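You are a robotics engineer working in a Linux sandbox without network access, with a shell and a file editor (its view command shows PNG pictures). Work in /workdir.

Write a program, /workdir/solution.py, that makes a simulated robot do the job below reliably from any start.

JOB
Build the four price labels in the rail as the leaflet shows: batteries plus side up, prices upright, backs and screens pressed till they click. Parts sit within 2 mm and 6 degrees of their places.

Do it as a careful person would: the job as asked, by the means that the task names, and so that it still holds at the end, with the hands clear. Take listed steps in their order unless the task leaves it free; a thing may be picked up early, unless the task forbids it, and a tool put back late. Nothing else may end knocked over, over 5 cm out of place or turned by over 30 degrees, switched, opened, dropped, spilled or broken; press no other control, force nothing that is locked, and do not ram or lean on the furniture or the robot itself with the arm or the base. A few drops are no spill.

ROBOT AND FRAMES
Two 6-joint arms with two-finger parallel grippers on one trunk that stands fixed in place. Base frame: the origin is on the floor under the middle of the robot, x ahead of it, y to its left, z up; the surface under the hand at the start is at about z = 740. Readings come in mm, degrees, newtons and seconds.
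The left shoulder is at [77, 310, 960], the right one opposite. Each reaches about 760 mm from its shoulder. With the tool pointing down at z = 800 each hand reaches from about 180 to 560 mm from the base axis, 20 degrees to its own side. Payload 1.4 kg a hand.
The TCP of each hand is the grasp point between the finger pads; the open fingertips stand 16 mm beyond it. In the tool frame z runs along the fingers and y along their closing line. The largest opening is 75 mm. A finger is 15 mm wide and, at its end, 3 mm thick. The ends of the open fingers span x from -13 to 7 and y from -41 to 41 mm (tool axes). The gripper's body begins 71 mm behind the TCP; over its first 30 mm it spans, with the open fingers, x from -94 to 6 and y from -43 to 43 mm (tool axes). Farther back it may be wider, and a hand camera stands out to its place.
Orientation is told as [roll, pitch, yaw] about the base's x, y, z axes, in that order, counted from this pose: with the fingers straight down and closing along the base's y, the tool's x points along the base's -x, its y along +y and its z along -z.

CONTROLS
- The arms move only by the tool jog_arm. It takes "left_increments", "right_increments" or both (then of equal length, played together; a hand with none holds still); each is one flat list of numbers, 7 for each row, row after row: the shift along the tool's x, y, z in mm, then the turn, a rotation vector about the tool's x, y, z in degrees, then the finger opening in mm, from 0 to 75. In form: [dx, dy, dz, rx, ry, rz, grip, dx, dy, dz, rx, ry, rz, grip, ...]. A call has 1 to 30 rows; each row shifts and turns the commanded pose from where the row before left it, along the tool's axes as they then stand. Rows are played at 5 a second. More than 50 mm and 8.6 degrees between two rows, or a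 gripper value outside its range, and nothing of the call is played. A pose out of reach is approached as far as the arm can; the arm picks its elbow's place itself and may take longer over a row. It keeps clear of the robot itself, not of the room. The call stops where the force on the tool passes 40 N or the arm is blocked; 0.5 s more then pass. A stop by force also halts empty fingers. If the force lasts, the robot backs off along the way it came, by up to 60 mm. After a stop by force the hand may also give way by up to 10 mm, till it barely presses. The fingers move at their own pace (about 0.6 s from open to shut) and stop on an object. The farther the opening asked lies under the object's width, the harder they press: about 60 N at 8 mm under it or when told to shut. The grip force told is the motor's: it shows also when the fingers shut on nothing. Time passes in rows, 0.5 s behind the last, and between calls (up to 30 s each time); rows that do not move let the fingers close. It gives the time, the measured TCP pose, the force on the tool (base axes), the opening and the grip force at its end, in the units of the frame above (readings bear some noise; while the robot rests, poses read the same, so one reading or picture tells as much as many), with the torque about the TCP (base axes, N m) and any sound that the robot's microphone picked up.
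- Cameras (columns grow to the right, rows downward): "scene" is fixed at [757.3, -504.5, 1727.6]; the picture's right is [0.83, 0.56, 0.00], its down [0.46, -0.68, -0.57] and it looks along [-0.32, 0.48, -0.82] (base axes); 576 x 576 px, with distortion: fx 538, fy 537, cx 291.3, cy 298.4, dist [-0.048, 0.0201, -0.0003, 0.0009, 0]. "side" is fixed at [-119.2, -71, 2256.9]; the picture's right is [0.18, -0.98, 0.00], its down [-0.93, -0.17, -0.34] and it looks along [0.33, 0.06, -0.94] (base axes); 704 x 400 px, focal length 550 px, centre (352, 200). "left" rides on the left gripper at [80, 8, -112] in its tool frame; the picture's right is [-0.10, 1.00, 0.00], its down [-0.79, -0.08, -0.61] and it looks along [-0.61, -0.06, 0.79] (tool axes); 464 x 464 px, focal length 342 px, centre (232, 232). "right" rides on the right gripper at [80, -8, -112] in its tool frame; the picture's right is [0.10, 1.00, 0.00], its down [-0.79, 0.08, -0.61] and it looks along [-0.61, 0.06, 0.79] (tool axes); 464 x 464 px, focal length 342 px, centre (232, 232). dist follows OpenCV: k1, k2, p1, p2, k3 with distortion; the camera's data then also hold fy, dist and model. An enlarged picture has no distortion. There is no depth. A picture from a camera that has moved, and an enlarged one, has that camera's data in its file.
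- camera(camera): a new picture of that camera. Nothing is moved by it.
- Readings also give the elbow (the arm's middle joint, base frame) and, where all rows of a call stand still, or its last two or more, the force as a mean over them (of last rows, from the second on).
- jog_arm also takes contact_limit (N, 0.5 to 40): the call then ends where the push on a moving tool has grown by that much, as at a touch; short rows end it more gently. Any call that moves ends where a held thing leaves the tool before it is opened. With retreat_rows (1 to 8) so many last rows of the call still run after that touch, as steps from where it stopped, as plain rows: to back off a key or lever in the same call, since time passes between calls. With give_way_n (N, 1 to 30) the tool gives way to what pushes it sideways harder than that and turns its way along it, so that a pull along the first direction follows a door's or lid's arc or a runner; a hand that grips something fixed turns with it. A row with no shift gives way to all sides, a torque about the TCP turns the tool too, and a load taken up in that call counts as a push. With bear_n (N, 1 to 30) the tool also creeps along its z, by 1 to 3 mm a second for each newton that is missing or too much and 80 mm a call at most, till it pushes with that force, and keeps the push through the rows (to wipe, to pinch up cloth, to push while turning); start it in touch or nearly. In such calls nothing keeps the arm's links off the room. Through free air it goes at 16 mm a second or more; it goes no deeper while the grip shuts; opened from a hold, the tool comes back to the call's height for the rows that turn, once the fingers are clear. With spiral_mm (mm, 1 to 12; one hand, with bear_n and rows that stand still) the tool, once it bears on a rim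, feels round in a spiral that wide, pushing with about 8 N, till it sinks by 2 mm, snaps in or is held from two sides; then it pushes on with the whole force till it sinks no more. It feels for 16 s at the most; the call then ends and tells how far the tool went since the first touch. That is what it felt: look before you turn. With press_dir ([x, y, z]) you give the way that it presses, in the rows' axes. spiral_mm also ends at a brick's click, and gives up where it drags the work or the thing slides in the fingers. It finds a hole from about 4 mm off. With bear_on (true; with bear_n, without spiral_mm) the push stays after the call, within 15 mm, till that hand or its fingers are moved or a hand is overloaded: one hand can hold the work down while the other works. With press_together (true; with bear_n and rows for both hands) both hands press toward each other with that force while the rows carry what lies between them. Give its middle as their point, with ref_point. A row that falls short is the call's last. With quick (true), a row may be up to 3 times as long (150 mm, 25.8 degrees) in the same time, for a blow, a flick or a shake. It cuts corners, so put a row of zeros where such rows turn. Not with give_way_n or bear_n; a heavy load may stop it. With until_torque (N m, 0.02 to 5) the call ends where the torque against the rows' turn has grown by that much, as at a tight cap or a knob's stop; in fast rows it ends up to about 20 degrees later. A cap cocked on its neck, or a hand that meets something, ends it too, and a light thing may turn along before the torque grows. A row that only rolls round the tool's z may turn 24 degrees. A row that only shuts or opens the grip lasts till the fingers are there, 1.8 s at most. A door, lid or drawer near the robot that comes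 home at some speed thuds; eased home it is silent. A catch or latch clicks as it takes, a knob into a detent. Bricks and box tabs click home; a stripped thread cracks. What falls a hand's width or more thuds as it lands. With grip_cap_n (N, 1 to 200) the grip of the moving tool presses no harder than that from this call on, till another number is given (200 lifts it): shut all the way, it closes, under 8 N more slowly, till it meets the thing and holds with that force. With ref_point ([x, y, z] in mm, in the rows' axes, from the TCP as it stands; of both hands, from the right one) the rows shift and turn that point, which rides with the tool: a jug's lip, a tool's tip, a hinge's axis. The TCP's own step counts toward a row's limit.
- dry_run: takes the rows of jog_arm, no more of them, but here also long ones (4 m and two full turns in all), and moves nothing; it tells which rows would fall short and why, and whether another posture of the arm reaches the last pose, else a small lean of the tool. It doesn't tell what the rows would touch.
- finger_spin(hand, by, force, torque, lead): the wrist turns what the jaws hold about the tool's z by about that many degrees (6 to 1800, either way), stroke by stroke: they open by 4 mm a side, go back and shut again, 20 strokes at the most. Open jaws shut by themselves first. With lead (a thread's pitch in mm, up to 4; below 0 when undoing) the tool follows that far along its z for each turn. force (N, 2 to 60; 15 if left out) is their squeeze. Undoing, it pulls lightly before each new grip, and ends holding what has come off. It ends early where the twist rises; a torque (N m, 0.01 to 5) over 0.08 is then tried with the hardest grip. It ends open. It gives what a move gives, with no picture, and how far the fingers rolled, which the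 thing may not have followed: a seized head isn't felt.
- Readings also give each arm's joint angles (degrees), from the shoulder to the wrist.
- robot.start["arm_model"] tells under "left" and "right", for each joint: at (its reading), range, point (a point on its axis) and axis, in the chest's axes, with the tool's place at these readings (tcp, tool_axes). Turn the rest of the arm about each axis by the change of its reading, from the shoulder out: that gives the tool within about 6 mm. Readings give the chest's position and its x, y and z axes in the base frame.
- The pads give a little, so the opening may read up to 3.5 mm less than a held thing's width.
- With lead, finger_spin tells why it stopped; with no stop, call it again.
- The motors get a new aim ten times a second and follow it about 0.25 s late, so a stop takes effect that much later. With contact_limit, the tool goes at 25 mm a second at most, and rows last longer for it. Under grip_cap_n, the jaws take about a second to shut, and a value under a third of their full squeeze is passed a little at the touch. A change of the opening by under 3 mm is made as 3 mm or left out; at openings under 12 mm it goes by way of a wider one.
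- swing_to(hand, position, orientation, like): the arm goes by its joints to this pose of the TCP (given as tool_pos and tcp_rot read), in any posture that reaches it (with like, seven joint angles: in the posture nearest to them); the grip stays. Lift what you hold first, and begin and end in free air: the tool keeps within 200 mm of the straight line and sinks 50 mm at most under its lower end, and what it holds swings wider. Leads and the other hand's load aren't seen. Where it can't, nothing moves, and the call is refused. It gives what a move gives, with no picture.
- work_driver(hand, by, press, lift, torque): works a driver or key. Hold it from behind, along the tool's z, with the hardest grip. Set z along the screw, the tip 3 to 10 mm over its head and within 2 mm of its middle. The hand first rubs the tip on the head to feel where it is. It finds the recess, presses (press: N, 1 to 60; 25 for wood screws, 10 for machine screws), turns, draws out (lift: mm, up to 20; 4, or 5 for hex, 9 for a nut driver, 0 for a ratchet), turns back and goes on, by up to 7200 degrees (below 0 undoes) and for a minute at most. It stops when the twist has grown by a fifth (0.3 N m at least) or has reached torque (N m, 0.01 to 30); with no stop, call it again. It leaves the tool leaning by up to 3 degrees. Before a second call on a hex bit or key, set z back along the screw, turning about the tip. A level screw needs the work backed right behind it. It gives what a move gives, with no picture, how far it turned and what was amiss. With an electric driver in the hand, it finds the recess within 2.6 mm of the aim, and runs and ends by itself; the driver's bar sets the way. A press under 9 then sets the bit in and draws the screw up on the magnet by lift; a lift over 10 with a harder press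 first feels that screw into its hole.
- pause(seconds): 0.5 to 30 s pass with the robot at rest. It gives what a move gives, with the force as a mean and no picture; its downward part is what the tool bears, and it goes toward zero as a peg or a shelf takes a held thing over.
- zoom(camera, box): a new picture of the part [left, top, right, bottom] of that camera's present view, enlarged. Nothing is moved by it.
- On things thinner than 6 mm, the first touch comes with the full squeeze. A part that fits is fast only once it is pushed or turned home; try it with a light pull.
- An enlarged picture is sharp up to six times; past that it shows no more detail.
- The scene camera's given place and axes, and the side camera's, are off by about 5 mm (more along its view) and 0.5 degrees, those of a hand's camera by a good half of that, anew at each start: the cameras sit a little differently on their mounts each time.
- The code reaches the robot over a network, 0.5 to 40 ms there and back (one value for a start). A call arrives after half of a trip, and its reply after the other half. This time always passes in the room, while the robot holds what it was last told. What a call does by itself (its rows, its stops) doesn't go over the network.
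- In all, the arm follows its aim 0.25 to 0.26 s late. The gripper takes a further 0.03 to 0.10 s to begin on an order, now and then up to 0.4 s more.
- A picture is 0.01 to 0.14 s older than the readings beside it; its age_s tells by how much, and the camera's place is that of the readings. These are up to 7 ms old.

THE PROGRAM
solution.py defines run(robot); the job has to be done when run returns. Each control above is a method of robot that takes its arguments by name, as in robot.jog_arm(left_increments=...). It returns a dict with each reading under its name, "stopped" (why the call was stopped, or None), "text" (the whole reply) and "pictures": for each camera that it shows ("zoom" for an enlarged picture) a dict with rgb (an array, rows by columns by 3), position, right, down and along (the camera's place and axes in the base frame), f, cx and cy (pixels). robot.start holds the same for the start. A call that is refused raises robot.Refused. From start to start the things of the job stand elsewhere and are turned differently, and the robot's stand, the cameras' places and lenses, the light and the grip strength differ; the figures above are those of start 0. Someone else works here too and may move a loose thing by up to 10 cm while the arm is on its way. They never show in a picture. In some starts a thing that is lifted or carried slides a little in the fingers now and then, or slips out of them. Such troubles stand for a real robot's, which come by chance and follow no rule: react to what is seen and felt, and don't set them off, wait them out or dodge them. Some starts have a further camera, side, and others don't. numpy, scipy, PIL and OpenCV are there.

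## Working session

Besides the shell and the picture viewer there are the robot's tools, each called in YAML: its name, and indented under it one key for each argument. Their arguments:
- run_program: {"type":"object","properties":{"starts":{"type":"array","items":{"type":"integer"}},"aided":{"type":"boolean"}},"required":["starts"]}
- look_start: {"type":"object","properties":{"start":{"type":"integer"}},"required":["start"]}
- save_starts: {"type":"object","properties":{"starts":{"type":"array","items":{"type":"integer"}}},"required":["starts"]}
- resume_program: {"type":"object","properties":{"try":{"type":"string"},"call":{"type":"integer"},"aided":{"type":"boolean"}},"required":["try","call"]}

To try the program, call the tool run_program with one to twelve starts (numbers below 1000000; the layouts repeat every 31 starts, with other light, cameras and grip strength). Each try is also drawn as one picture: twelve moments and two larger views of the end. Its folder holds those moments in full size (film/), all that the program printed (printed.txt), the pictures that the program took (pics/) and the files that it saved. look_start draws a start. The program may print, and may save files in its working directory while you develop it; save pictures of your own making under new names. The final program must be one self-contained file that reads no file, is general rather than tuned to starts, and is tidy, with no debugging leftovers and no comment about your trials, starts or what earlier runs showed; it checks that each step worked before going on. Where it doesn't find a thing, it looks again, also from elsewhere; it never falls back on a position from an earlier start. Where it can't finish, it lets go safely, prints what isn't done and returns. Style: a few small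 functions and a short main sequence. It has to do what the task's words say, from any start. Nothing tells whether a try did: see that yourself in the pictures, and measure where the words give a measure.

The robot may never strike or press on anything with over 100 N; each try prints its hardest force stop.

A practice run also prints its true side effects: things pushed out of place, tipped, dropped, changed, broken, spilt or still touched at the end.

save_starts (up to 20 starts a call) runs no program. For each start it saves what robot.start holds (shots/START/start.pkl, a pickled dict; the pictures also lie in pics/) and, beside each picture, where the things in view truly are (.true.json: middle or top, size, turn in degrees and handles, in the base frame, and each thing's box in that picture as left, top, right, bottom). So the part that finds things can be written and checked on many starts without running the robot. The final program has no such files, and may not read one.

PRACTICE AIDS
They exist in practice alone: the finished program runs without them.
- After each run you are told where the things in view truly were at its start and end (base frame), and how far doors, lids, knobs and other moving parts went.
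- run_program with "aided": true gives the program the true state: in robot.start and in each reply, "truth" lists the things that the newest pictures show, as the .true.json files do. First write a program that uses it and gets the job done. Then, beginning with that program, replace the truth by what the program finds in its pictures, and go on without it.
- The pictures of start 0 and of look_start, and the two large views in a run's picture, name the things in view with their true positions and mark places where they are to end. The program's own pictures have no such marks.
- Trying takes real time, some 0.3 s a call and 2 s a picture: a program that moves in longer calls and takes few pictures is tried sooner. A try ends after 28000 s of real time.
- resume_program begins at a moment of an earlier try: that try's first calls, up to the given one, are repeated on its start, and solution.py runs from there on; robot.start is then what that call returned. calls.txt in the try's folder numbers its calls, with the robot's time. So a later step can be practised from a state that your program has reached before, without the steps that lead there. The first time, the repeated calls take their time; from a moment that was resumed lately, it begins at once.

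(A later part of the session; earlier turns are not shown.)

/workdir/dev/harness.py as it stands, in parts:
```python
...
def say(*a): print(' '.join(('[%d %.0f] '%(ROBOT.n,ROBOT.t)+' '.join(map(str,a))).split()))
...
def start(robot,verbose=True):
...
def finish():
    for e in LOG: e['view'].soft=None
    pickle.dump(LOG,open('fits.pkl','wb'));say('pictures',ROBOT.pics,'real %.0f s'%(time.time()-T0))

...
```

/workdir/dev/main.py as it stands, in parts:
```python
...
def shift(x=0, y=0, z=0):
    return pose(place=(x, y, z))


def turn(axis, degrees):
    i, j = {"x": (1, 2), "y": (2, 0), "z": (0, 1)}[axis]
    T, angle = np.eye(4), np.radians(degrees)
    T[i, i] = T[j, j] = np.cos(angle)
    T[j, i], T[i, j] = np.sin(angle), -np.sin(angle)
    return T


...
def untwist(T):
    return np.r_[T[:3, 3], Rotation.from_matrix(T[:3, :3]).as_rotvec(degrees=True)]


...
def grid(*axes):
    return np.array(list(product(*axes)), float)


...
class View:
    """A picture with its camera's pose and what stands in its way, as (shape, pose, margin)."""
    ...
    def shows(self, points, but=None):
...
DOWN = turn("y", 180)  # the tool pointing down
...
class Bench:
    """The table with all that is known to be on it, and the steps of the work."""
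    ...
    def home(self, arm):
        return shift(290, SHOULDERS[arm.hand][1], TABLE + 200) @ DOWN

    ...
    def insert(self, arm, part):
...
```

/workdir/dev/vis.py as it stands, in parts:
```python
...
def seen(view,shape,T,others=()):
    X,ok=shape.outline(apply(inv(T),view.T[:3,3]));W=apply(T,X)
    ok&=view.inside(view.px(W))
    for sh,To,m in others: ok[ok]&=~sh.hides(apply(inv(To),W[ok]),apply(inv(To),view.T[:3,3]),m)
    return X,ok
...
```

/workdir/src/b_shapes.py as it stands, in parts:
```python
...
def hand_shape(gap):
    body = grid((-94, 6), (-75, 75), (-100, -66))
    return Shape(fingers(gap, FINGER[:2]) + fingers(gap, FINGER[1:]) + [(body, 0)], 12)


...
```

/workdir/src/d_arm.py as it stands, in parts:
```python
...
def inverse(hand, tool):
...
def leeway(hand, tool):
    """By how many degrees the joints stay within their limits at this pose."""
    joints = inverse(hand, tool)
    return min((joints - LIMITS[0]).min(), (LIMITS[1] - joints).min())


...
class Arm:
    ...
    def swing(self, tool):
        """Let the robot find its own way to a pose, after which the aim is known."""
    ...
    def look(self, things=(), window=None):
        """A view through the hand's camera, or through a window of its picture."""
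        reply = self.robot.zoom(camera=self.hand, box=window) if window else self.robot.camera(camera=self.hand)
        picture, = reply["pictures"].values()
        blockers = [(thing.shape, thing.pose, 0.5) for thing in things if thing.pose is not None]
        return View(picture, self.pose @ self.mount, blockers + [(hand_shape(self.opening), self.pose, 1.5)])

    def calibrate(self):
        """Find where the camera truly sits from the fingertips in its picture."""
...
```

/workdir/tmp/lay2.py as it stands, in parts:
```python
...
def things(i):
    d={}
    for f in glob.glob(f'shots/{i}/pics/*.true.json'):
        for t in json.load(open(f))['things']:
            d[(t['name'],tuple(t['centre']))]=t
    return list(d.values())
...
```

```bash
cd /workdir && grep -E "==|push|felt|reply|inspect|held" runs/021_start2/printed.txt | head -n 112 | sed 's/label.s //; s/array//; s/\(0\.[0-9][0-9]\)[0-9]*/\1/' | grep -v "push 0" | cut -c1-150
```

```text
[4 3] == green back left [ 2. 0. 25.5 0. -0. 0. ] None
[13 26] held 0.76 [ 2.4 0.1 22.7 0.1 0.5 -0.1] over seat [ 1. -0.4 22.4 0.1 0.4 0.3]
[16 31] held 0.75 [ 2.4 0.1 22.6 0.1 0.5 -0.2] over seat [-0.4 -1.4 9.8 -0.2 -0.1 0.1]
[18 34] held 0.75 [ 2.4 0.1 22.6 0.1 0.5 -0.1] over seat [ 0.5 -0.6 8.8 -0. 0.1 0.2]
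[19 36] push 3 off [ 0.5 0.3 -2.3 -0.4 0.4 0.2] F [-0.2, -0.3, 8.1]
[20 37] push 10 off [-0.6 -0.4 -0.6 -0.3 0.2 0.3] F [-1.2, 1.1, 13.3]
[21 38] push 16 off [-0.6 -0.8 -0.1 -0.2 0.1 0.2] F [-0.2, 0.2, 19.1]
[22 40] push 22 off [-0.9 -1.1 0.7 -0.1 0. 0.2] F [-0.5, 0.1, 24.8]
[26 43] inspect [-0.5 0.1 1.8 -0.7 -0.3 -0.2] 0.77 true (([0., 0., 1.]), 0.0, 0)
[30 50] push 10 off [-0.7 -0.6 2.6 -0.1 -0.2 0.3] F [-2.2, 0.5, 11.6]
[31 52] reply ['heard: snap']
[31 52] push 16 off [-1. -0.9 4.5 -0. -0.2 0.4] F [-0.2, 0.6, 17.4]
[34 54] inspect [-1.3 -0. 2.5 -1.5 0.1 -0.3] 0.71 true (([0., 0., 0.]), 0.0, 0)
[34 54] == white back left [ 2. 0. 25.5 0. -0. 0. ] None
[42 68] held 0.73 [ 0.6 0. 22.4 0. -0. -0.2] over seat [ 1.9 -0.8 22.1 -0. -0.2 0.1]
[44 71] held 0.71 [ 0.7 -0. 22.3 0.1 0. -0.2] over seat [-0.5 -0.4 11.5 -0.1 0.2 0. ]
[45 73] push 3 off [ 0.3 -0.2 -1.6 -0.1 0.3 0.2] F [-1.0, 0.1, 8.5]
[46 74] push 10 off [-0.3 -0.8 -0.4 -0. 0.1 0.3] F [1.7, -1.0, 15.0]
[47 75] push 16 off [-0.6 -1.2 0.7 0.1 0.1 0.2] F [-0.2, 0.1, 18.8]
[48 76] reply ['heard: snap']
[48 76] push 22 off [-0.8 -1.4 2.3 0.2 0. 0.2] F [0.4, 1.3, 25.0]
[52 80] inspect [-1.5 -0.1 1.4 -0.1 -0.5 -0.3] 0.68 true (([0., 0., 0.]), 0.0, 0)
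[52 80] == red back left [ 2. 0. 25.5 0. -0. 0. ] None
[60 97] held 0.75 [ 0.9 0. 24.8 0.1 0. -0.3] over seat [ 0.7 1.5 19.7 -0.1 -0.1 0.2]
[62 100] held 0.77 [ 1. 0.1 24.5 0.2 -0. -0.3] over seat [-0.6 0.4 9.1 -0.2 0.1 -0.2]
[63 102] push 3 off [-0.8 0.7 -4.7 -0.5 0.4 0.4] F [4.1, -3.7, 9.8]
[64 107] reply stopped in row 1 (left hand): it sank and bears again, or is held from two sides; the comm ['the left tool went since the first touch: 
[64 107] felt True F [-0.3, 0.3, 2.6]
[68 110] inspect [-0.1 0. 0.4 -0.3 -0.2 -0.9] 0.75 true (([0., 0., 0.]), -1.0, 0)
[68 110] == yellow back left [ -0.1 0. 26.5 0. -10. 0. ] None
[76 130] held 0.77 [ 5.7 -0.1 25.5 0. 10.5 -0.2] over seat [-1.3 -0.4 19.8 -0.1 0.5 0.1]
[78 133] held 0.77 [ 5.8 -0. 25.3 -0. 10.6 -0.1] over seat [ 0.3 -0.2 9.8 0.1 0.3 0. ]
[79 135] push 3 off [-0.7 -0.2 -2.1 -0.1 0.2 0.2] F [1.3, -0.9, 7.3]
[80 136] reply ['heard: snap']
[80 136] push 10 off [ 0.1 -0.9 0.6 0.2 0. 0.2] F [5.6, -3.4, 15.2]
[84 140] inspect [-3.3 0.9 4. -0.9 1.7 -0.3] 0.64 true (([0., 0., 0.]), 0.0, 0)
[84 140] == green battery left [ 2. 0. 16. 0. -0. 0.] None
[93 165] held 0.68 [ 1. -0. 14.7 -0. 0. 0. ] over seat [ 1.7 1.1 22. 0.3 -0. -0.1]
[95 168] held 0.82 [ 1.2 -0.2 14.8 -0. 0.1 0. ] over seat [ 0.5 -0. 9.2 -0. 0.2 0.1]
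[96 170] push 3 off [ 0.5 0.2 -2.6 -0.2 0.5 0.5] F [2.1, -1.2, 9.4]
[99 173] inspect [-1.1 0.4 0.8 -1.1 -0.2 0. ] 0.94 true (([0., 0., 0.]), 225.0, 0)
[99 173] == white battery left [ 2. 0. 16. 0. -0. 0.] None
[109 200] held 0.66 [ 0.8 -0.7 16.6 -0. 0. -0. ] over seat [ 3.5 0.6 21.8 0.2 -0.1 0. ]
[111 204] held 0.65 [ 1. -0. 16.6 -0. 0.1 0. ] over seat [ 0.7 0.9 9.8 0.1 -0.1 -0. ]
[112 206] push 3 off [-0.2 -0.2 -1. -0.2 -0.1 0.5] F [0.1, 0.2, 6.1]
[115 210] inspect [ 0.1 0.2 -0.2 -0.7 -0.1 -0. ] 0.88 true (([0., 0., 0.]), 208.0, 0)
[115 210] == red battery left [ 4.1 0. 16.6 0. 10. 0. ] None
[124 229] held 0.79 [ 1.1 -0.1 15.1 0. -10. 0. ] over seat [ 0.9 0.5 21.1 0.2 -0.1 -0. ]
[126 232] held 0.77 [ 1.1 -0.1 15.1 0. -10.1 0. ] over seat [-0.1 -0.4 8.5 -0.2 0. 0.1]
[127 234] push 3 off [ 1.3 0.7 -3.1 -0.4 0.7 0.5] F [1.1, -1.4, 6.8]
[130 236] inspect [-0.4 0.6 0.3 -0.4 0.4 -0. ] 0.87 true (([0., 0., 0.]), 58.0, 0)
[130 236] == yellow battery right [ -2. 0. 16. 0. -0. 180.] None
[141 266] held 0.83 [ -0.8 0.1 14.7 -0. -0. 180. ] over seat [-3. -0. 21.7 0. 0.5 0. ]
[143 270] held 0.89 [ -0.7 0. 14.6 -0. -0. 180. ] over seat [-0.4 0.3 10. -0.1 0.1 0.1]
[144 272] push 3 off [-0.6 0.6 -1.4 0. -0.6 0.4] F [1.2, 1.4, 6.6]
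[147 274] inspect [1.8 0.1 1.5 0.2 0.2 0. ] 0.78 true (([-1., 0., 0.]), 169.0, 0)
[147 274] == green screen right [ 2. 0. 21.5 0. -0. 0. ] [310. 40. 740. 0. 0. 0.]
[154 295] push 3 off [ 0.7 2.6 -5.3 -0.6 0.5 0.3] F [2.0, 1.3, 8.3]
[156 298] == green screen left [ 2. 0. 21.5 0. -0. 0. ] None
[165 318] held 0.83 [ 3.4 -0. 21.4 -0. 0.6 0. ] over seat [-0.7 -0.3 22.2 0.2 0.5 0.2]
[167 322] held 0.87 [ 3.5 0. 21.2 -0. 0.7 -0.1] over seat [-0.7 0.8 10.1 -0.1 0.2 0.1]
[168 324] push 3 off [-0.3 -0.9 -1.4 -0.2 0.4 0.5] F [0.2, 0.7, 6.8]
[169 325] push 10 off [-0.7 -1.3 -0.3 -0.1 0.3 0.5] F [-0.4, 0.9, 13.6]
[170 326] reply ['heard: snap']
[170 326] push 16 off [-1. -1.8 1.4 -0.1 0.2 0.6] F [-0.1, 0.7, 19.5]
[174 331] inspect [-0.9 0.8 2.3 0.2 1.7 -0.5] 0.86 true (([0., 0., 0.]), -1.0, 0)
[174 331] == white screen left [ -2. 0. 21.5 0. -0. 180. ] None
[184 355] held 0.90 [ 3.3 -0. 20.8 0. 0. -180. ] over seat [-0.3 0. 23.2 -0.1 -0.1 -0.2]
[186 358] held 0.90 [ 3.3 -0. 20.9 0.2 0. -180. ] over seat [ 0.2 0.4 10.1 0.1 0. -0.1]
[187 361] push 3 off [ 0.4 -0. -2. 0.4 -0.2 0.2] F [0.4, 0.9, 6.7]
[188 362] push 10 off [-0.3 0.5 -0.4 0.2 -0.3 0.3] F [-0.2, 0.2, 12.8]
[189 363] reply ['heard: snap']
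[189 363] push 16 off [-0.7 0.8 1.1 0.2 -0.5 0.3] F [2.6, 0.8, 18.9]
[193 366] inspect [ 1.8 0.1 0.9 -0.6 0.3 -0.5] 0.89 true (([0., 0., 0.]), -1.0, 0)
[193 366] == red screen right [ 2. 0. 21.5 0. -0. 0. ] [290. 0. 740. 0. 0. 0.]
[202 394] push 3 off [ 1.5 4.4 -5.7 -1. 0.9 0.5] F [2.4, 1.4, 10.9]
[204 397] == red screen left [ 2. 0. 21.5 0. -0. 0. ] None
[213 417] held 0.89 [ 2.3 0.1 17.8 0.1 1. -0.2] over seat [ 0.1 0.1 23.4 -0.1 0.9 0.3]
[215 420] held 0.91 [ 2.6 0.2 17.3 0.2 1. -0.2] over seat [ 0.2 -0.6 10.2 -0. 0.1 0.2]
[216 423] push 3 off [ 0.1 -0.2 -2.4 -0.1 0.6 0.4] F [1.8, -1.5, 7.9]
[217 424] push 10 off [ 0.3 -0.5 -0.8 -0.1 0.7 0.6] F [2.4, -1.4, 15.2]
[218 425] reply ['heard: snap']
[218 425] push 16 off [ 0. -1.4 1.1 0.1 0.6 0.6] F [1.8, -0.5, 20.4]
[222 429] inspect [-0.5 0.1 1.2 -1.3 1. -1.5] 0.83 true (([0., 0., 0.]), -1.0, 0)
[222 429] == yellow screen right [ -2. 0. 21.5 0. -0. 180. ] None
[233 457] held 0.83 [ 3.5 -0. 20.8 0. -0.3 180. ] over seat [ 0.1 -0.3 21. 0.1 -0.1 0.1]
[235 460] held 0.82 [ 3.5 -0.1 20.8 0.1 -0.5 180. ] over seat [-0.2 0.3 10.5 -0.1 0. 0. ]
[236 463] push 3 off [-0.1 -0.3 -1.5 0. -0.3 0.2] F [4.6, 4.6, 10.1]
[237 464] reply ['heard: snap']
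[237 464] push 10 off [-0.3 0.7 0.6 -0.2 -0.5 0.1] F [2.7, 3.7, 15.0]
[241 468] inspect [-4.3 4.4 -5.8 -0.5 0.4 -0.2] 0.87 true (([0., 0., 0.]), 0.0, 0)
```

```bash
cd /workdir && cat > tmp/cov.py <<'E'
import sys;sys.path.insert(0,'/workdir/dev');sys.path.insert(0,'tmp')
from harness import *
from lay2 import things
import collections
P=collections.defaultdict(list)
for i in range(31):
    for t in things(i): P[t['name'].split()[-1]].append(list(t['centre'][:2])+[t['yaw']])
for k,v in P.items():
    v=np.array(v);print(k,len(v),v.min(0),v.max(0))
print(sorted(round(t[2]) for t in P['leaflet']));print(sorted(round(t[2]) for t in P['board']))
print([t['size'] for t in things(2) if t['name']=='leaflet'])
class R:
    def __init__(s,i): s.start=pickle.load(open(f'shots/{i}/start.pkl','rb'))
b=Bench(R(2));pic=R(2).start['pictures']['left']
G=grid(range(200,781,20),range(-680,681,20),[745]);seen=np.zeros(len(G),int)
ring=np.array([(52*np.cos(a),52*np.sin(a),0) for a in np.radians(range(0,360,45))])
for a in b.arms:
    sg=1 if a.hand=='left' else -1
    for x,y,yaw,tilt in eval(sys.argv[1]):
        T=shift(x,sg*y,1000)@turn('z',sg*yaw)@turn('y',-tilt)@DOWN
        v=View(pic,T@a.mount,[(hand_shape(75),T,1.5)])
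        ok=np.all([v.shows(G+r) for r in ring],0)&(np.linalg.norm(G-v.camera[:3,3],axis=1)<620)
        seen+=ok
        if sg>0: print(inverse(a.hand,T),leeway(a.hand,T),ok.sum())
S=seen.reshape(30,-1)
for r,row in list(enumerate(S))[::-2]: print(200+20*r,''.join(str(k) if k else '.' for k in row[::-1]))
E
python tmp/cov.py "[(260,330,25,5),(330,330,20,28),(330,200,-25,28),(260,150,-30,5)]"
```

```text
rail 31 [ 288. -108.  -92.] [475. 171. 107.]
battery 124 [ 435. -211. -113.] [606. 192. -76.]
back 124 [ 210.  -93. -175.] [724. 577. 178.]
screen 124 [ 197. -540. -175.] [758. 151. 180.]
board 31 [ 470. -121. -113.] [598. 104. -76.]
leaflet 15 [ 647.  -60. -109.] [746. 157. -74.]
cap 2 [ 393. -657.    0.] [ 443. -657.    0.]
refill 1 [ 453. -869.  -89.] [ 453. -869.  -89.]
[-109, -97, -96, -92, -92, -91, -91, -90, -90, -86, -83, -82, -81, -75, -74]
[-113, -103, -97, -96, -95, -95, -93, -92, -92, -91, -90, -90, -90, -90, -90, -89, -89, -88, -88, -88, -87, -87, -87, -86, -84, -81, -80, -79, -79, -78, -76]
[[420.0, 193.0, 265.0]]
[ 10.6 -10.2 108.7  76.7  -1.2 -14.3] 5.27407859825685 216
[  4.1 -15.7 115.1  53.5  -7.4 -14.1] 28.46761680894008 289
[-19.6 -12.6 112.9  51.8   2.5   4.8] 30.19051073891258 293
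[-36.1   0.3  99.1  75.6  -0.5  -6.1] 6.360653413560499 216
780 .....................................................................
740 ...............11..11111......................1111..1................
700 .........111111111.11122121..11111..1111.1121222111111111111.........
660 ........11112221111222222221111122222111112222222211112221111........
620 .......2222222211112222222111112344433111112222222111122222221.......
580 11111.122222222211122222221112334444333211122222221112222222221111111
540 111111112222222211122222212333334444433322212232221112222222211111111
500 ..11111112222222211111221322233444444433222332311111222222221111111..
460 ....11111112222221...11.122222344444443222221211..112222221111111....
420 ......1111..111111.1.21211..1333344433331..11222.1.111111.11111......
380 .............1111111122222111111334331111112222211111111.............
340 ............1111111111122211111111.1111111122211111111111.......1....
300 ......111111111111111.....11111111.11111111....1111111111111111......
260 ........11111111...........11222222222222............11111111........
220 ...............................2222222...............................
```

```bash
cd /workdir && cat > tmp/cov2.py <<'E'
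import sys;sys.path.insert(0,'/workdir/dev');sys.path.insert(0,'tmp')
from harness import *
class R:
    def __init__(s,i): s.start=pickle.load(open(f'shots/{i}/start.pkl','rb'))
b=Bench(R(2));pic=R(2).start['pictures']['left']
G=grid(range(190,791,30),range(-660,661,30),[745]);need=(np.hypot(G[:,0]-60,np.abs(G[:,1])-300)<760)*np.where((np.abs(G[:,1])<590)&(G[:,0]<730),1,.3)
ring=np.array([(60*np.cos(a),60*np.sin(a),0) for a in np.radians(range(0,360,60))])
C=[];V=[];hs=hand_shape(75)
for x,y,yaw,tilt in grid((200,260,330),(140,240,330),(-60,-30,0,30,60),(-10,5,20,32)):
    s=0
    for a in b.arms:
        sg=1 if a.hand=='left' else -1
        T=shift(x,sg*y,1000)@turn('z',sg*yaw)@turn('y',-tilt)@DOWN
        if leeway(a.hand,T)<3 or inverse(a.hand,T)[1]<-22: s=None;break
        v=View(pic,T@a.mount,[(hs,T,1.5)])
        s=s+(np.all(v.shows((G[None]+ring[:,None]).reshape(-1,3)).reshape(len(ring),-1),0)&(np.linalg.norm(G-v.camera[:3,3],axis=1)<600))
    if s is not None: C.append((x,y,yaw,tilt));V.append(s)
V=np.array(V);print(len(C));rng=np.random.default_rng(0)
sc=lambda s:((s>0)*need).sum(-1)+0.15*((s>1)*need).sum(-1)
for n in (4,5):
    best=None
    for t in range(30):
        I=list(rng.integers(len(C),size=n))
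        for it in range(4*n):
            k=it%n;rest=V[I].sum(0)-V[I[k]];I[k]=int(sc(rest+V).argmax())
        s=V[I].sum(0)
        if best is None or sc(s)>best[0]: best=sc(s),I,s
    print([tuple(map(int,C[i])) for i in best[1]],((best[2]>0)*need).sum()/need.sum())
    for r,row in list(enumerate(best[2].reshape(21,-1)))[::-2]: print(190+30*r,''.join(str(k) if k else '.' for k in row[::-1]))
E
python tmp/cov2.py
```

```text
72
[(330, 330, 0, 32), (260, 330, 60, 20), (330, 240, 60, 5), (260, 140, -60, 32)] 0.8116451738960532
790 .............................................
730 .............................................
670 ....111111111111111.......111111111111111....
610 ....1111211111111111212121111112111122111....
550 ....1222221111211121122211211121111222221....
490 .1222122222121222211222221122221212222212211.
430 111112222222111111111222111112111222222211111
370 .1111111121111.111111121111111.1111111111111.
310 .111111111111.11111111.11111111.111.11111111.
250 .111111.111...11111111..1111111..11111111111.
190 111111........1111111...1111111........111111
[(330, 140, -30, 32), (260, 240, 30, 5), (260, 330, 60, 20), (260, 330, -60, 20), (330, 330, 30, 32)] 0.8483782727627979
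790 .............................................
730 ...........11111111.......1111111............
670 .....11111111111111112221111111111111111.....
610 ..11111122221112212222222221221112222211111..
550 111111123322111122222222222221111223331111111
490 122221223331111212222323222212111133322122221
430 122222211122223231322242223332322221112222221
370 .111111111.112222222222222222222111111111111.
310 .111111111.1112211111...11112221111111111111.
250 .111111.1111...111111...111111...1111.111111.
190 111111..........1111122111111..........111111
```

```bash
cd /workdir && sed -i 's/grid((200,260,330),(140,240,330),(-60,-30,0,30,60),(-10,5,20,32))/grid((200,260,330),(80,160,240,330),(-90,-60,-30,0,30,60,90),(0,10,20,32,40))/; s/<600))/<690))/; s/(60\*np.cos(a),60\*np.sin(a),0)/(52*np.cos(a),52*np.sin(a),0)/; s/shift(x,sg\*y,1000)/shift(x,sg*y,990)/' tmp/cov2.py && python tmp/cov2.py
```

```text
202
[(260, 80, -60, 40), (330, 240, 30, 40), (260, 330, 60, 20), (260, 330, -60, 40)] 0.9571447179887976
790 ........1111111111.........1111111111........
730 ....111211111111111.......11111111111211.....
670 ..11111221111112222211.11222221111112211111..
610 111111122111122232222222222232221112221111111
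550 221111112211222322223323322233222112211111122
490 122221222231111222233323332222111232222122221
430 111122211122111122333222333221111222112221111
370 .1111111122111111333222223331111112211111111.
310 ...1111121111111123222222233111111112111111..
250 ..11111111111111222222222222211111111111111..
190 111111..11111111221222222211211111111.1111111
[(330, 240, 60, 40), (260, 80, -60, 40), (330, 330, 0, 32), (260, 240, 60, 20), (260, 330, -60, 40)] 0.9718640093786635
790 .......112111111.............111111211.......
730 .111211212211111.11.11.11.11.111112212112111.
670 ..22222222321112233322222333221112322222222..
610 .1122222223312223333322233333222233222222211.
550 122232222223322333333323333333223322222232221
490 222222332343332333233323332333233343233322222
430 222222222122222122333222333221222222222222222
370 111122221222221113332222233311122222122221111
310 111111112222111112322222223311111222211211111
250 .....11122211111222222222222211111222111.....
190 111111112111111122122222221121111112211111111
```

```bash
cd /workdir && cat > solution.py <<'E'
import sys; sys.path.insert(0,'/workdir/dev')
from harness import *
import harness as H
def run(robot):
    robot=start(robot,False);b=Bench(robot);out=[];truth={}
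    try:
        for a in b.arms: a.swing(b.home(a));say('calib %.2f'%a.calibrate(),untwist(a.mount))
        for a in b.arms:
            sg=1 if a.hand=='left' else -1
            for x,y,yaw,tilt in [(260,330,60,20),(330,240,30,40),(330,330,0,32),(260,330,-60,40),(260,160,-30,10),(260,80,-60,40)]:
                a.swing(shift(x,sg*y,990)@turn('z',sg*yaw)@turn('y',-tilt)@DOWN)
                v=a.look();v.soft=None;out.append(v)
                for t in robot.truth: truth[t['name'],tuple(t['centre']) if 'coin' in t['name'] else 0]=t
            a.swing(b.home(a))
    except Exception: traceback.print_exc(file=sys.stdout)
    finally: pickle.dump((out,list(truth.values())),open('survey.pkl','wb'));finish()
E
```

```text
(no output)
```

run_program:
  starts: [36,39,44,49,55,47]
  aided: true

```text
start 36: the program ran to its end; ended at 19 s after 30 calls; force stops 0; side effects: none; picture: runs/022_start36/film.png
truly, at the start (base frame, mm): label rail middle [471.0, -108.0, 751.0], turned -90.0 degrees; coin battery middle [565.0, 12.0, 759.0], turned -87.0 degrees; coin battery middle [568.0, -48.0, 759.0], turned -87.0 degrees; coin battery middle [570.0, -108.0, 759.0], turned -87.0 degrees; coin battery middle [573.0, -168.0, 759.0], turned -87.0 degrees; green label back middle [558.0, 204.0, 751.0], turned 171.0 degrees; green label screen middle [578.0, -288.0, 746.0], turned -121.0 degrees; white label back middle [456.0, 298.0, 751.0], turned 72.0 degrees; white label screen middle [338.0, -355.0, 746.0], turned 134.0 degrees; red label back middle [328.0, -93.0, 751.0], turned -97.0 degrees; red label screen middle [329.0, -483.0, 746.0], turned -33.0 degrees; yellow label back middle [448.0, 181.0, 751.0], turned -145.0 degrees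; yellow label screen middle [682.0, -490.0, 746.0], turned 100.0 degrees; battery board middle [569.0, -78.0, 748.0], turned -87.0 degrees
truly, at the end (base frame, mm): label rail middle [471.0, -108.0, 751.0], turned -90.0 degrees; coin battery middle [565.0, 12.0, 759.0], turned -87.0 degrees; coin battery middle [568.0, -48.0, 759.0], turned -87.0 degrees; coin battery middle [570.0, -108.0, 759.0], turned -87.0 degrees; coin battery middle [573.0, -168.0, 759.0], turned -87.0 degrees; green label back middle [558.0, 204.0, 751.0], turned 171.0 degrees; green label screen middle [578.0, -288.0, 746.0], turned -121.0 degrees; white label back middle [456.0, 298.0, 751.0], turned 72.0 degrees; white label screen middle [338.0, -355.0, 746.0], turned 134.0 degrees; red label back middle [328.0, -93.0, 751.0], turned -97.0 degrees; red label screen middle [329.0, -483.0, 746.0], turned -33.0 degrees; yellow label back middle [448.0, 181.0, 751.0], turned -145.0 degrees; yellow label screen middle [682.0, -490.0, 746.0], turned 100.0 degrees; battery board middle [569.0, -78.0, 748.0], turned -87.0 degrees
[2 1] calib 0.63 [ 81.5 9.8 -110.5 -28.4 -31.3 91.9]
[4 3] calib 0.47 [ 74.9 -9.8 -105.3 -30.5 -27.6 81.2]
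[30 19] pictures 14 real 22 s

start 39: the program ran to its end; ended at 20 s after 30 calls; force stops 0; side effects: none; picture: runs/022_start39/film.png
truly, at the start (base frame, mm): label rail middle [469.0, 97.0, 751.0], turned -92.0 degrees; coin battery middle [569.0, 178.0, 759.0], turned -87.0 degrees; coin battery middle [572.0, 118.0, 759.0], turned -87.0 degrees; coin battery middle [575.0, 58.0, 759.0], turned -87.0 degrees; coin battery middle [579.0, -2.0, 759.0], turned -87.0 degrees; green label back middle [479.0, 392.0, 751.0], turned 34.0 degrees; green label screen middle [549.0, -215.0, 746.0], turned -156.0 degrees; white label back middle [724.0, 447.0, 751.0], turned 134.0 degrees; white label screen middle [257.0, -321.0, 746.0], turned -4.0 degrees; red label back middle [438.0, 504.0, 751.0], turned 106.0 degrees; red label screen middle [338.0, 39.0, 746.0], turned -70.0 degrees; yellow label back middle [370.0, 324.0, 751.0], turned 94.0 degrees; yellow label screen middle [432.0, -238.0, 746.0], turned 59.0 degrees; battery board middle [574.0, 88.0, 748.0], turned -87.0 degrees
truly, at the end (base frame, mm): label rail middle [469.0, 97.0, 751.0], turned -92.0 degrees; coin battery middle [569.0, 178.0, 759.0], turned -87.0 degrees; coin battery middle [572.0, 118.0, 759.0], turned -87.0 degrees; coin battery middle [575.0, 58.0, 759.0], turned -87.0 degrees; coin battery middle [579.0, -2.0, 759.0], turned -87.0 degrees; green label back middle [479.0, 392.0, 751.0], turned 34.0 degrees; green label screen middle [549.0, -215.0, 746.0], turned -156.0 degrees; white label back middle [724.0, 447.0, 751.0], turned 134.0 degrees; white label screen middle [257.0, -321.0, 746.0], turned -4.0 degrees; red label back middle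 [438.0, 504.0, 751.0], turned 106.0 degrees; red label screen middle [338.0, 39.0, 746.0], turned -70.0 degrees; yellow label back middle [370.0, 324.0, 751.0], turned 94.0 degrees; yellow label screen middle [432.0, -238.0, 746.0], turned 59.0 degrees; end cap middle [443.0, -607.0, 754.0], turned 0.0 degrees; battery board middle [574.0, 88.0, 748.0], turned -87.0 degrees
[2 1] calib 0.88 [ 84.4 8.4 -114.4 -28.5 -31.3 91.8]
[4 3] calib 0.58 [ 76.4 -10.5 -109.1 -30.5 -27.7 81.1]
[30 20] pictures 14 real 26 s

start 44: the program ran to its end; ended at 20 s after 30 calls; force stops 0; side effects: none; picture: runs/022_start44/film.png
truly, at the start (base frame, mm): label rail middle [415.0, 41.0, 751.0], turned -92.0 degrees; coin battery middle [511.0, 165.0, 759.0], turned -89.0 degrees; coin battery middle [513.0, 105.0, 759.0], turned -89.0 degrees; coin battery middle [514.0, 45.0, 759.0], turned -89.0 degrees; coin battery middle [515.0, -15.0, 759.0], turned -89.0 degrees; green label back middle [424.0, 330.0, 751.0], turned 10.0 degrees; green label screen middle [643.0, -287.0, 746.0], turned -71.0 degrees; white label back middle [247.0, 74.0, 751.0], turned -129.0 degrees; white label screen middle [517.0, -182.0, 746.0], turned -107.0 degrees; red label back middle [504.0, 463.0, 751.0], turned 140.0 degrees; red label screen middle [244.0, -229.0, 746.0], turned 135.0 degrees; yellow label back middle [219.0, 298.0, 751.0], turned -169.0 degrees; yellow label screen middle [502.0, -427.0, 746.0], turned 74.0 degrees; battery board middle [513.0, 75.0, 748.0], turned -89.0 degrees; leaflet middle [698.0, 64.0, 873.0], turned -86.0 degrees
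truly, at the end (base frame, mm): label rail middle [415.0, 41.0, 751.0], turned -92.0 degrees; coin battery middle [511.0, 165.0, 759.0], turned -89.0 degrees; coin battery middle [513.0, 105.0, 759.0], turned -89.0 degrees; coin battery middle [514.0, 45.0, 759.0], turned -89.0 degrees; coin battery middle [515.0, -15.0, 759.0], turned -89.0 degrees; green label back middle [424.0, 330.0, 751.0], turned 10.0 degrees; green label screen middle [643.0, -287.0, 746.0], turned -71.0 degrees; white label back middle [247.0, 74.0, 751.0], turned -129.0 degrees; white label screen middle [517.0, -182.0, 746.0], turned -107.0 degrees; red label back middle [504.0, 463.0, 751.0], turned 140.0 degrees; red label screen middle [244.0, -229.0, 746.0], turned 135.0 degrees; yellow label back middle [219.0, 298.0, 751.0], turned -169.0 degrees; yellow label screen middle [502.0, -427.0, 746.0], turned 74.0 degrees; battery board middle [513.0, 75.0, 748.0], turned -89.0 degrees; end cap middle [393.0, -657.0, 754.0], turned 0.0 degrees
[2 1] calib 0.78 [ 79.4 8.5 -112.4 -28.5 -31.3 91.9]
[4 3] calib 0.87 [ 79.5 -8.6 -111.6 -30.5 -27.6 81. ]
[30 20] pictures 14 real 29 s

start 49: the program ran to its end; ended at 20 s after 30 calls; force stops 0; side effects: none; picture: runs/022_start49/film.png
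truly, at the start (base frame, mm): label rail middle [475.0, -36.0, 751.0], turned -91.0 degrees; coin battery middle [567.0, -31.0, 759.0], turned -90.0 degrees; coin battery middle [567.0, -91.0, 759.0], turned -90.0 degrees; coin battery middle [568.0, -151.0, 759.0], turned -90.0 degrees; coin battery middle [568.0, -211.0, 759.0], turned -90.0 degrees; green label back middle [279.0, 74.0, 751.0], turned -149.0 degrees; green label screen middle [556.0, -404.0, 746.0], turned -141.0 degrees; white label back middle [462.0, 281.0, 751.0], turned -149.0 degrees; white label screen middle [402.0, -330.0, 746.0], turned -57.0 degrees; red label back middle [371.0, 266.0, 751.0], turned -79.0 degrees; red label screen middle [564.0, -312.0, 746.0], turned 86.0 degrees; yellow label back middle [352.0, -21.0, 751.0], turned -149.0 degrees; yellow label screen middle [715.0, -364.0, 746.0], turned 37.0 degrees; battery board middle [568.0, -121.0, 748.0], turned -90.0 degrees
truly, at the end (base frame, mm): label rail middle [475.0, -36.0, 751.0], turned -91.0 degrees; coin battery middle [567.0, -31.0, 759.0], turned -90.0 degrees; coin battery middle [567.0, -91.0, 759.0], turned -90.0 degrees; coin battery middle [568.0, -151.0, 759.0], turned -90.0 degrees; coin battery middle [568.0, -211.0, 759.0], turned -90.0 degrees; green label back middle [279.0, 74.0, 751.0], turned -149.0 degrees; green label screen middle [556.0, -404.0, 746.0], turned -141.0 degrees; white label back middle [462.0, 281.0, 751.0], turned -149.0 degrees; white label screen middle [402.0, -330.0, 746.0], turned -57.0 degrees; red label back middle [371.0, 266.0, 751.0], turned -79.0 degrees; red label screen middle [564.0, -312.0, 746.0], turned 86.0 degrees; yellow label back middle [352.0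, -21.0, 751.0], turned -149.0 degrees; yellow label screen middle [715.0, -364.0, 746.0], turned 37.0 degrees; battery board middle [568.0, -121.0, 748.0], turned -90.0 degrees
[2 2] calib 0.70 [ 76.7 7.7 -109.8 -28.4 -31.3 91.8]
[4 3] calib 0.72 [ 81.9 -5.5 -111.6 -30.7 -27.6 81.2]
[30 20] pictures 14 real 26 s

start 55: the program ran to its end; ended at 20 s after 30 calls; force stops 0; side effects: none; picture: runs/022_start55/film.png
truly, at the start (base frame, mm): label rail middle [451.0, -102.0, 751.0], turned 98.0 degrees; coin battery middle [559.0, -17.0, 759.0], turned -87.0 degrees; coin battery middle [562.0, -77.0, 759.0], turned -87.0 degrees; coin battery middle [565.0, -137.0, 759.0], turned -87.0 degrees; coin battery middle [568.0, -197.0, 759.0], turned -87.0 degrees; green label back middle [534.0, 376.0, 751.0], turned -164.0 degrees; green label screen middle [258.0, -234.0, 746.0], turned 67.0 degrees; white label back middle [665.0, 223.0, 751.0], turned 15.0 degrees; white label screen middle [758.0, -382.0, 746.0], turned -2.0 degrees; red label back middle [374.0, 205.0, 751.0], turned -43.0 degrees; red label screen middle [440.0, -395.0, 746.0], turned -164.0 degrees; yellow label back middle [544.0, 194.0, 751.0], turned -158.0 degrees; yellow label screen middle [501.0, -528.0, 746.0], turned 29.0 degrees; battery board middle [563.0, -107.0, 748.0], turned -87.0 degrees
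truly, at the end (base frame, mm): label rail middle [451.0, -102.0, 751.0], turned 98.0 degrees; coin battery middle [559.0, -17.0, 759.0], turned -87.0 degrees; coin battery middle [562.0, -77.0, 759.0], turned -87.0 degrees; coin battery middle [565.0, -137.0, 759.0], turned -87.0 degrees; coin battery middle [568.0, -197.0, 759.0], turned -87.0 degrees; green label back middle [534.0, 376.0, 751.0], turned -164.0 degrees; green label screen middle [258.0, -234.0, 746.0], turned 67.0 degrees; white label back middle [665.0, 223.0, 751.0], turned 15.0 degrees; white label screen middle [758.0, -382.0, 746.0], turned -2.0 degrees; red label back middle [374.0, 205.0, 751.0], turned -43.0 degrees; red label screen middle [440.0, -395.0, 746.0], turned -164.0 degrees; yellow label back middle [544.0, 194.0, 751.0], turned -158.0 degrees; yellow label screen middle [501.0, -528.0, 746.0], turned 29.0 degrees; battery board middle [563.0, -107.0, 748.0], turned -87.0 degrees
[2 1] calib 0.81 [ 84.3 8.4 -113. -28.5 -31.4 91.8]
[4 3] calib 0.49 [ 84.6 -8.6 -113.1 -30.5 -27.8 80.8]
[30 20] pictures 14 real 29 s

start 47: the program ran to its end; ended at 20 s after 30 calls; force stops 0; side effects: none; picture: runs/022_start47/film.png
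truly, at the start (base frame, mm): label rail middle [401.0, 36.0, 751.0], turned 79.0 degrees; coin battery middle [566.0, 186.0, 759.0], turned -79.0 degrees; coin battery middle [577.0, 127.0, 759.0], turned -79.0 degrees; coin battery middle [588.0, 68.0, 759.0], turned -79.0 degrees; coin battery middle [600.0, 9.0, 759.0], turned -79.0 degrees; green label back middle [427.0, 492.0, 751.0], turned -171.0 degrees; green label screen middle [363.0, -335.0, 746.0], turned 70.0 degrees; white label back middle [548.0, 297.0, 751.0], turned -152.0 degrees; white label screen middle [549.0, -187.0, 746.0], turned 25.0 degrees; red label back middle [439.0, 362.0, 751.0], turned 147.0 degrees; red label screen middle [508.0, -282.0, 746.0], turned 169.0 degrees; yellow label back middle [662.0, 416.0, 751.0], turned -98.0 degrees; yellow label screen middle [700.0, -283.0, 746.0], turned 163.0 degrees
truly, at the end (base frame, mm): label rail middle [401.0, 36.0, 751.0], turned 79.0 degrees; coin battery middle [566.0, 186.0, 759.0], turned -79.0 degrees; coin battery middle [577.0, 127.0, 759.0], turned -79.0 degrees; coin battery middle [588.0, 68.0, 759.0], turned -79.0 degrees; coin battery middle [600.0, 9.0, 759.0], turned -79.0 degrees; green label back middle [427.0, 492.0, 751.0], turned -171.0 degrees; green label screen middle [363.0, -335.0, 746.0], turned 70.0 degrees; white label back middle [548.0, 297.0, 751.0], turned -152.0 degrees; white label screen middle [549.0, -187.0, 746.0], turned 25.0 degrees; red label back middle [439.0, 362.0, 751.0], turned 147.0 degrees; red label screen middle [508.0, -282.0, 746.0], turned 169.0 degrees; yellow label back middle [662.0, 416.0, 751.0], turned -98.0 degrees; yellow label screen middle [700.0, -283.0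, 746.0], turned 163.0 degrees; battery board middle [583.0, 97.0, 748.0], turned -79.0 degrees; end cap middle [443.0, -657.0, 754.0], turned 0.0 degrees
[2 1] calib 0.83 [ 83.1 8.6 -112.6 -28.5 -31.2 91.7]
[4 3] calib 0.50 [ 79.9 -8.9 -113.4 -30.6 -27.6 80.9]
[30 20] pictures 14 real 24 s
```

```bash
cd /workdir; ls; cat build.sh; wc -l src/*; cat src/a_geometry.py src/b_shapes.py
```

```text
build.sh
dev
pics
runs
shots
solution.py
src
start0
tmp
#!/bin/bash
# joins the sections into dev/main.py
cd /workdir; cat src/*.py > dev/main.py
   75 src/a_geometry.py
  112 src/b_shapes.py
  117 src/c_vision.py
  197 src/d_arm.py
  247 src/f_job.py
  748 total
"""Build the four price labels in the rail: first the backs, then the batteries, then the screens."""
from itertools import product

import cv2
import numpy as np
from scipy.spatial import ConvexHull
from scipy.spatial.transform import Rotation


class Mishap(Exception):
    """A step did not come out as it should."""


# ---------------------------------------------------------------- poses (4 x 4 matrices, mm)

def pose(axes=np.eye(3), place=(0, 0, 0)):
    T = np.eye(4)
    T[:3, :3], T[:3, 3] = axes, place
    return T


def shift(x=0, y=0, z=0):
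    return pose(place=(x, y, z))


def turn(axis, degrees):
    i, j = {"x": (1, 2), "y": (2, 0), "z": (0, 1)}[axis]
    T, angle = np.eye(4), np.radians(degrees)
    T[i, i] = T[j, j] = np.cos(angle)
    T[j, i], T[i, j] = np.sin(angle), -np.sin(angle)
    return T


def inv(T):
    return pose(T[:3, :3].T, -T[:3, :3].T @ T[:3, 3])


def apply(T, points):
    return points @ T[:3, :3].T + T[:3, 3]


def twist(v):
    """The pose of a shift and a rotation vector in degrees."""
    return pose(Rotation.from_rotvec(v[3:], degrees=True).as_matrix(), v[:3])


def untwist(T):
    return np.r_[T[:3, 3], Rotation.from_matrix(T[:3, :3]).as_rotvec(degrees=True)]


def heading(v):
    return np.degrees(np.arctan2(v[1], v[0]))


def unit(v):
    return v / np.linalg.norm(v, axis=-1, keepdims=True)


def grid(*axes):
    return np.array(list(product(*axes)), float)


def span(size):
    return -size / 2, size / 2


def box(length, width, low, high):
    return grid(span(length), span(width), (low, high))


def cylinder(radius, low, high, x=0):
    return np.array([(x + radius * np.cos(a), radius * np.sin(a), z)
                     for a in np.radians(range(0, 360, 12)) for z in (low, high)])


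# ---------------------------------------------------------------- models of the things

class Shape:
    """Convex solids, each given as (corners, edge radius), with sample points along their edges."""

    def __init__(self, solids, step=1.5):
        self.solids, self.corners = solids, np.vstack([corners for corners, _ in solids])
        self.planes, rows = [], []
        for index, (corners, radius) in enumerate(solids):
            hull = ConvexHull(corners)
            normals = hull.equations[:, :3]
            self.planes.append(np.unique(hull.equations.round(6), axis=0))
            for (face, corner), other in np.ndenumerate(hull.neighbors):
                one, two = normals[face], normals[other]
                if other > face and one @ two < 0.94:
                    a, b = corners[np.delete(hull.simplices[face], corner)]
                    count = max(1, int(np.linalg.norm(b - a) / step))
                    core = a - radius * (one + two) / (1 + one @ two)
                    rows += [np.r_[core + (b - a) * (k + 0.5) / count, unit(b - a), one, two, radius, index]
                             for k in range(count)]
        self.points, self.tangents, self.one, self.two, self.radius, self.solid = np.hsplit(
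            np.array(rows), (3, 6, 9, 12, 13))

    def joined(self, other, place):
        return Shape(self.solids + [(apply(place, corners), radius) for corners, radius in other.solids])

    def distance(self, points):
        return np.min([(points @ p[:, :3].T + p[:, 3]).max(1) for p in self.planes], 0)

    def hides(self, points, eye, margin, owner=-1):
        """Which of the points lie behind a solid, grown by the margin, other than their own."""
        hidden = np.zeros(len(points), bool)
        for index, planes in enumerate(self.planes):
            rate = (eye - points) @ planes[:, :3].T + 1e-9
            cross = (margin - points @ planes[:, :3].T - planes[:, 3]) / rate
            enter, leave = np.where(rate < 0, cross, 0).max(1), np.where(rate > 0, cross, 1).min(1)
            hidden |= (enter.clip(0, None) < leave.clip(None, 1)) & (owner != index)
        return hidden

    def outline(self, eye):
        """Where the edges show from this eye, and which of them face it."""
        ray, middle = unit(eye - self.points), unit(self.one + self.two)
        one, two = (ray * self.one).sum(1), (ray * self.two).sum(1)
        rim = unit(np.cross(self.tangents, ray))
        rim *= np.sign((rim * middle).sum(1, keepdims=True))
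        return self.points + self.radius * np.where((one * two < 0)[:, None], rim, middle), np.maximum(one, two) > 0.02


TABLE = 740
LABELS = {"green": (64, -150), "white": (88, -46), "red": (52, 52), "yellow": (76, 144)}  # length, place in the rail
POSTS = (-90, -30, 30, 90)  # along the battery board
POST_TOP = 17


def rail_shape():
    solids = [(box(400, 80, 0, 10), 2), (box(391.2, 57.8, 8, 16), 1.3)]
    wall = [(0.4, 16), (0.4, 20), (2.3, 22), (3.9, 22), (3.9, 16)]
    for (length, at), side in product(LABELS.values(), (1, -1)):
        solids.append((np.array([(at + x, side * (22 + d), z) for x in span(length + 8) for d, z in wall]), 0))
        solids.append((np.array([(at + side * (length / 2 + d), y, z) for y in span(45) for d, z in wall]), 0))
    return Shape(solids, 2)


def back_shape(length):
    rib = apply(shift(length / 2 - 4.9), np.r_[box(4, 38.2, 15, 19), box(4, 34.5, 19, 21)])
    clip = np.array([(x, y, z) for y in span(7.8) for x, z in ((12.55, 18), (14, 20), (15.5, 20), (15.5, 18))])
    return Shape([(box(length + 0.1, 44.3, 0.3, 15), 1.5)] + [(apply(turn("z", a), rib), 0) for a in (0, 180)]
                 + [(apply(turn("z", a), clip), 0) for a in (-36, 0, 36, 144, 180, 216)])


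def screen_shape(length):
    return Shape([(box(length, 44, 0, 12), 0.8)], 1)


def battery_shape():
    return Shape([(cylinder(12.25, 0, 5), 0.3)])


def board_shape():
    return Shape([(box(250, 36, 0, 7), 0.7)] + [(cylinder(8.4, 7, POST_TOP, x), 0) for x in POSTS], 2)


def leaflet_shape():
    return Shape([(np.r_[box(420, 193, 0, 1), grid(span(420), [96], [265])], 0)], 5)


def fingers(gap, sections):
    """The corners of both fingers from sections of (z, least x, thickness)."""
    one = np.vstack([grid((x, 6.4), (gap / 2, gap / 2 + thickness), [z]) for z, x, thickness in sections])
    return [(one, 0), (one * (1, -1, 1), 0)]


FINGER = [(15.6, -4.7, 2.8), (-2, -20.2, 5.9), (-50, -55, 34)]


def hand_shape(gap):
    body = grid((-94, 6), (-75, 75), (-100, -66))
    return Shape(fingers(gap, FINGER[:2]) + fingers(gap, FINGER[1:]) + [(body, 0)], 12)


class Thing:
    """Something on the table; its pose is that of the middle of its underside."""

    def __init__(self, kind, shape, colour=None):
        self.kind, self.shape, self.colour = kind, shape, colour
        self.pose = None  # while it is not known
        self.base = None  # the thing that it lies on, if not on the table

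    def __str__(self):
        return f"{self.colour} label's {self.kind}" if self.colour else self.kind
```

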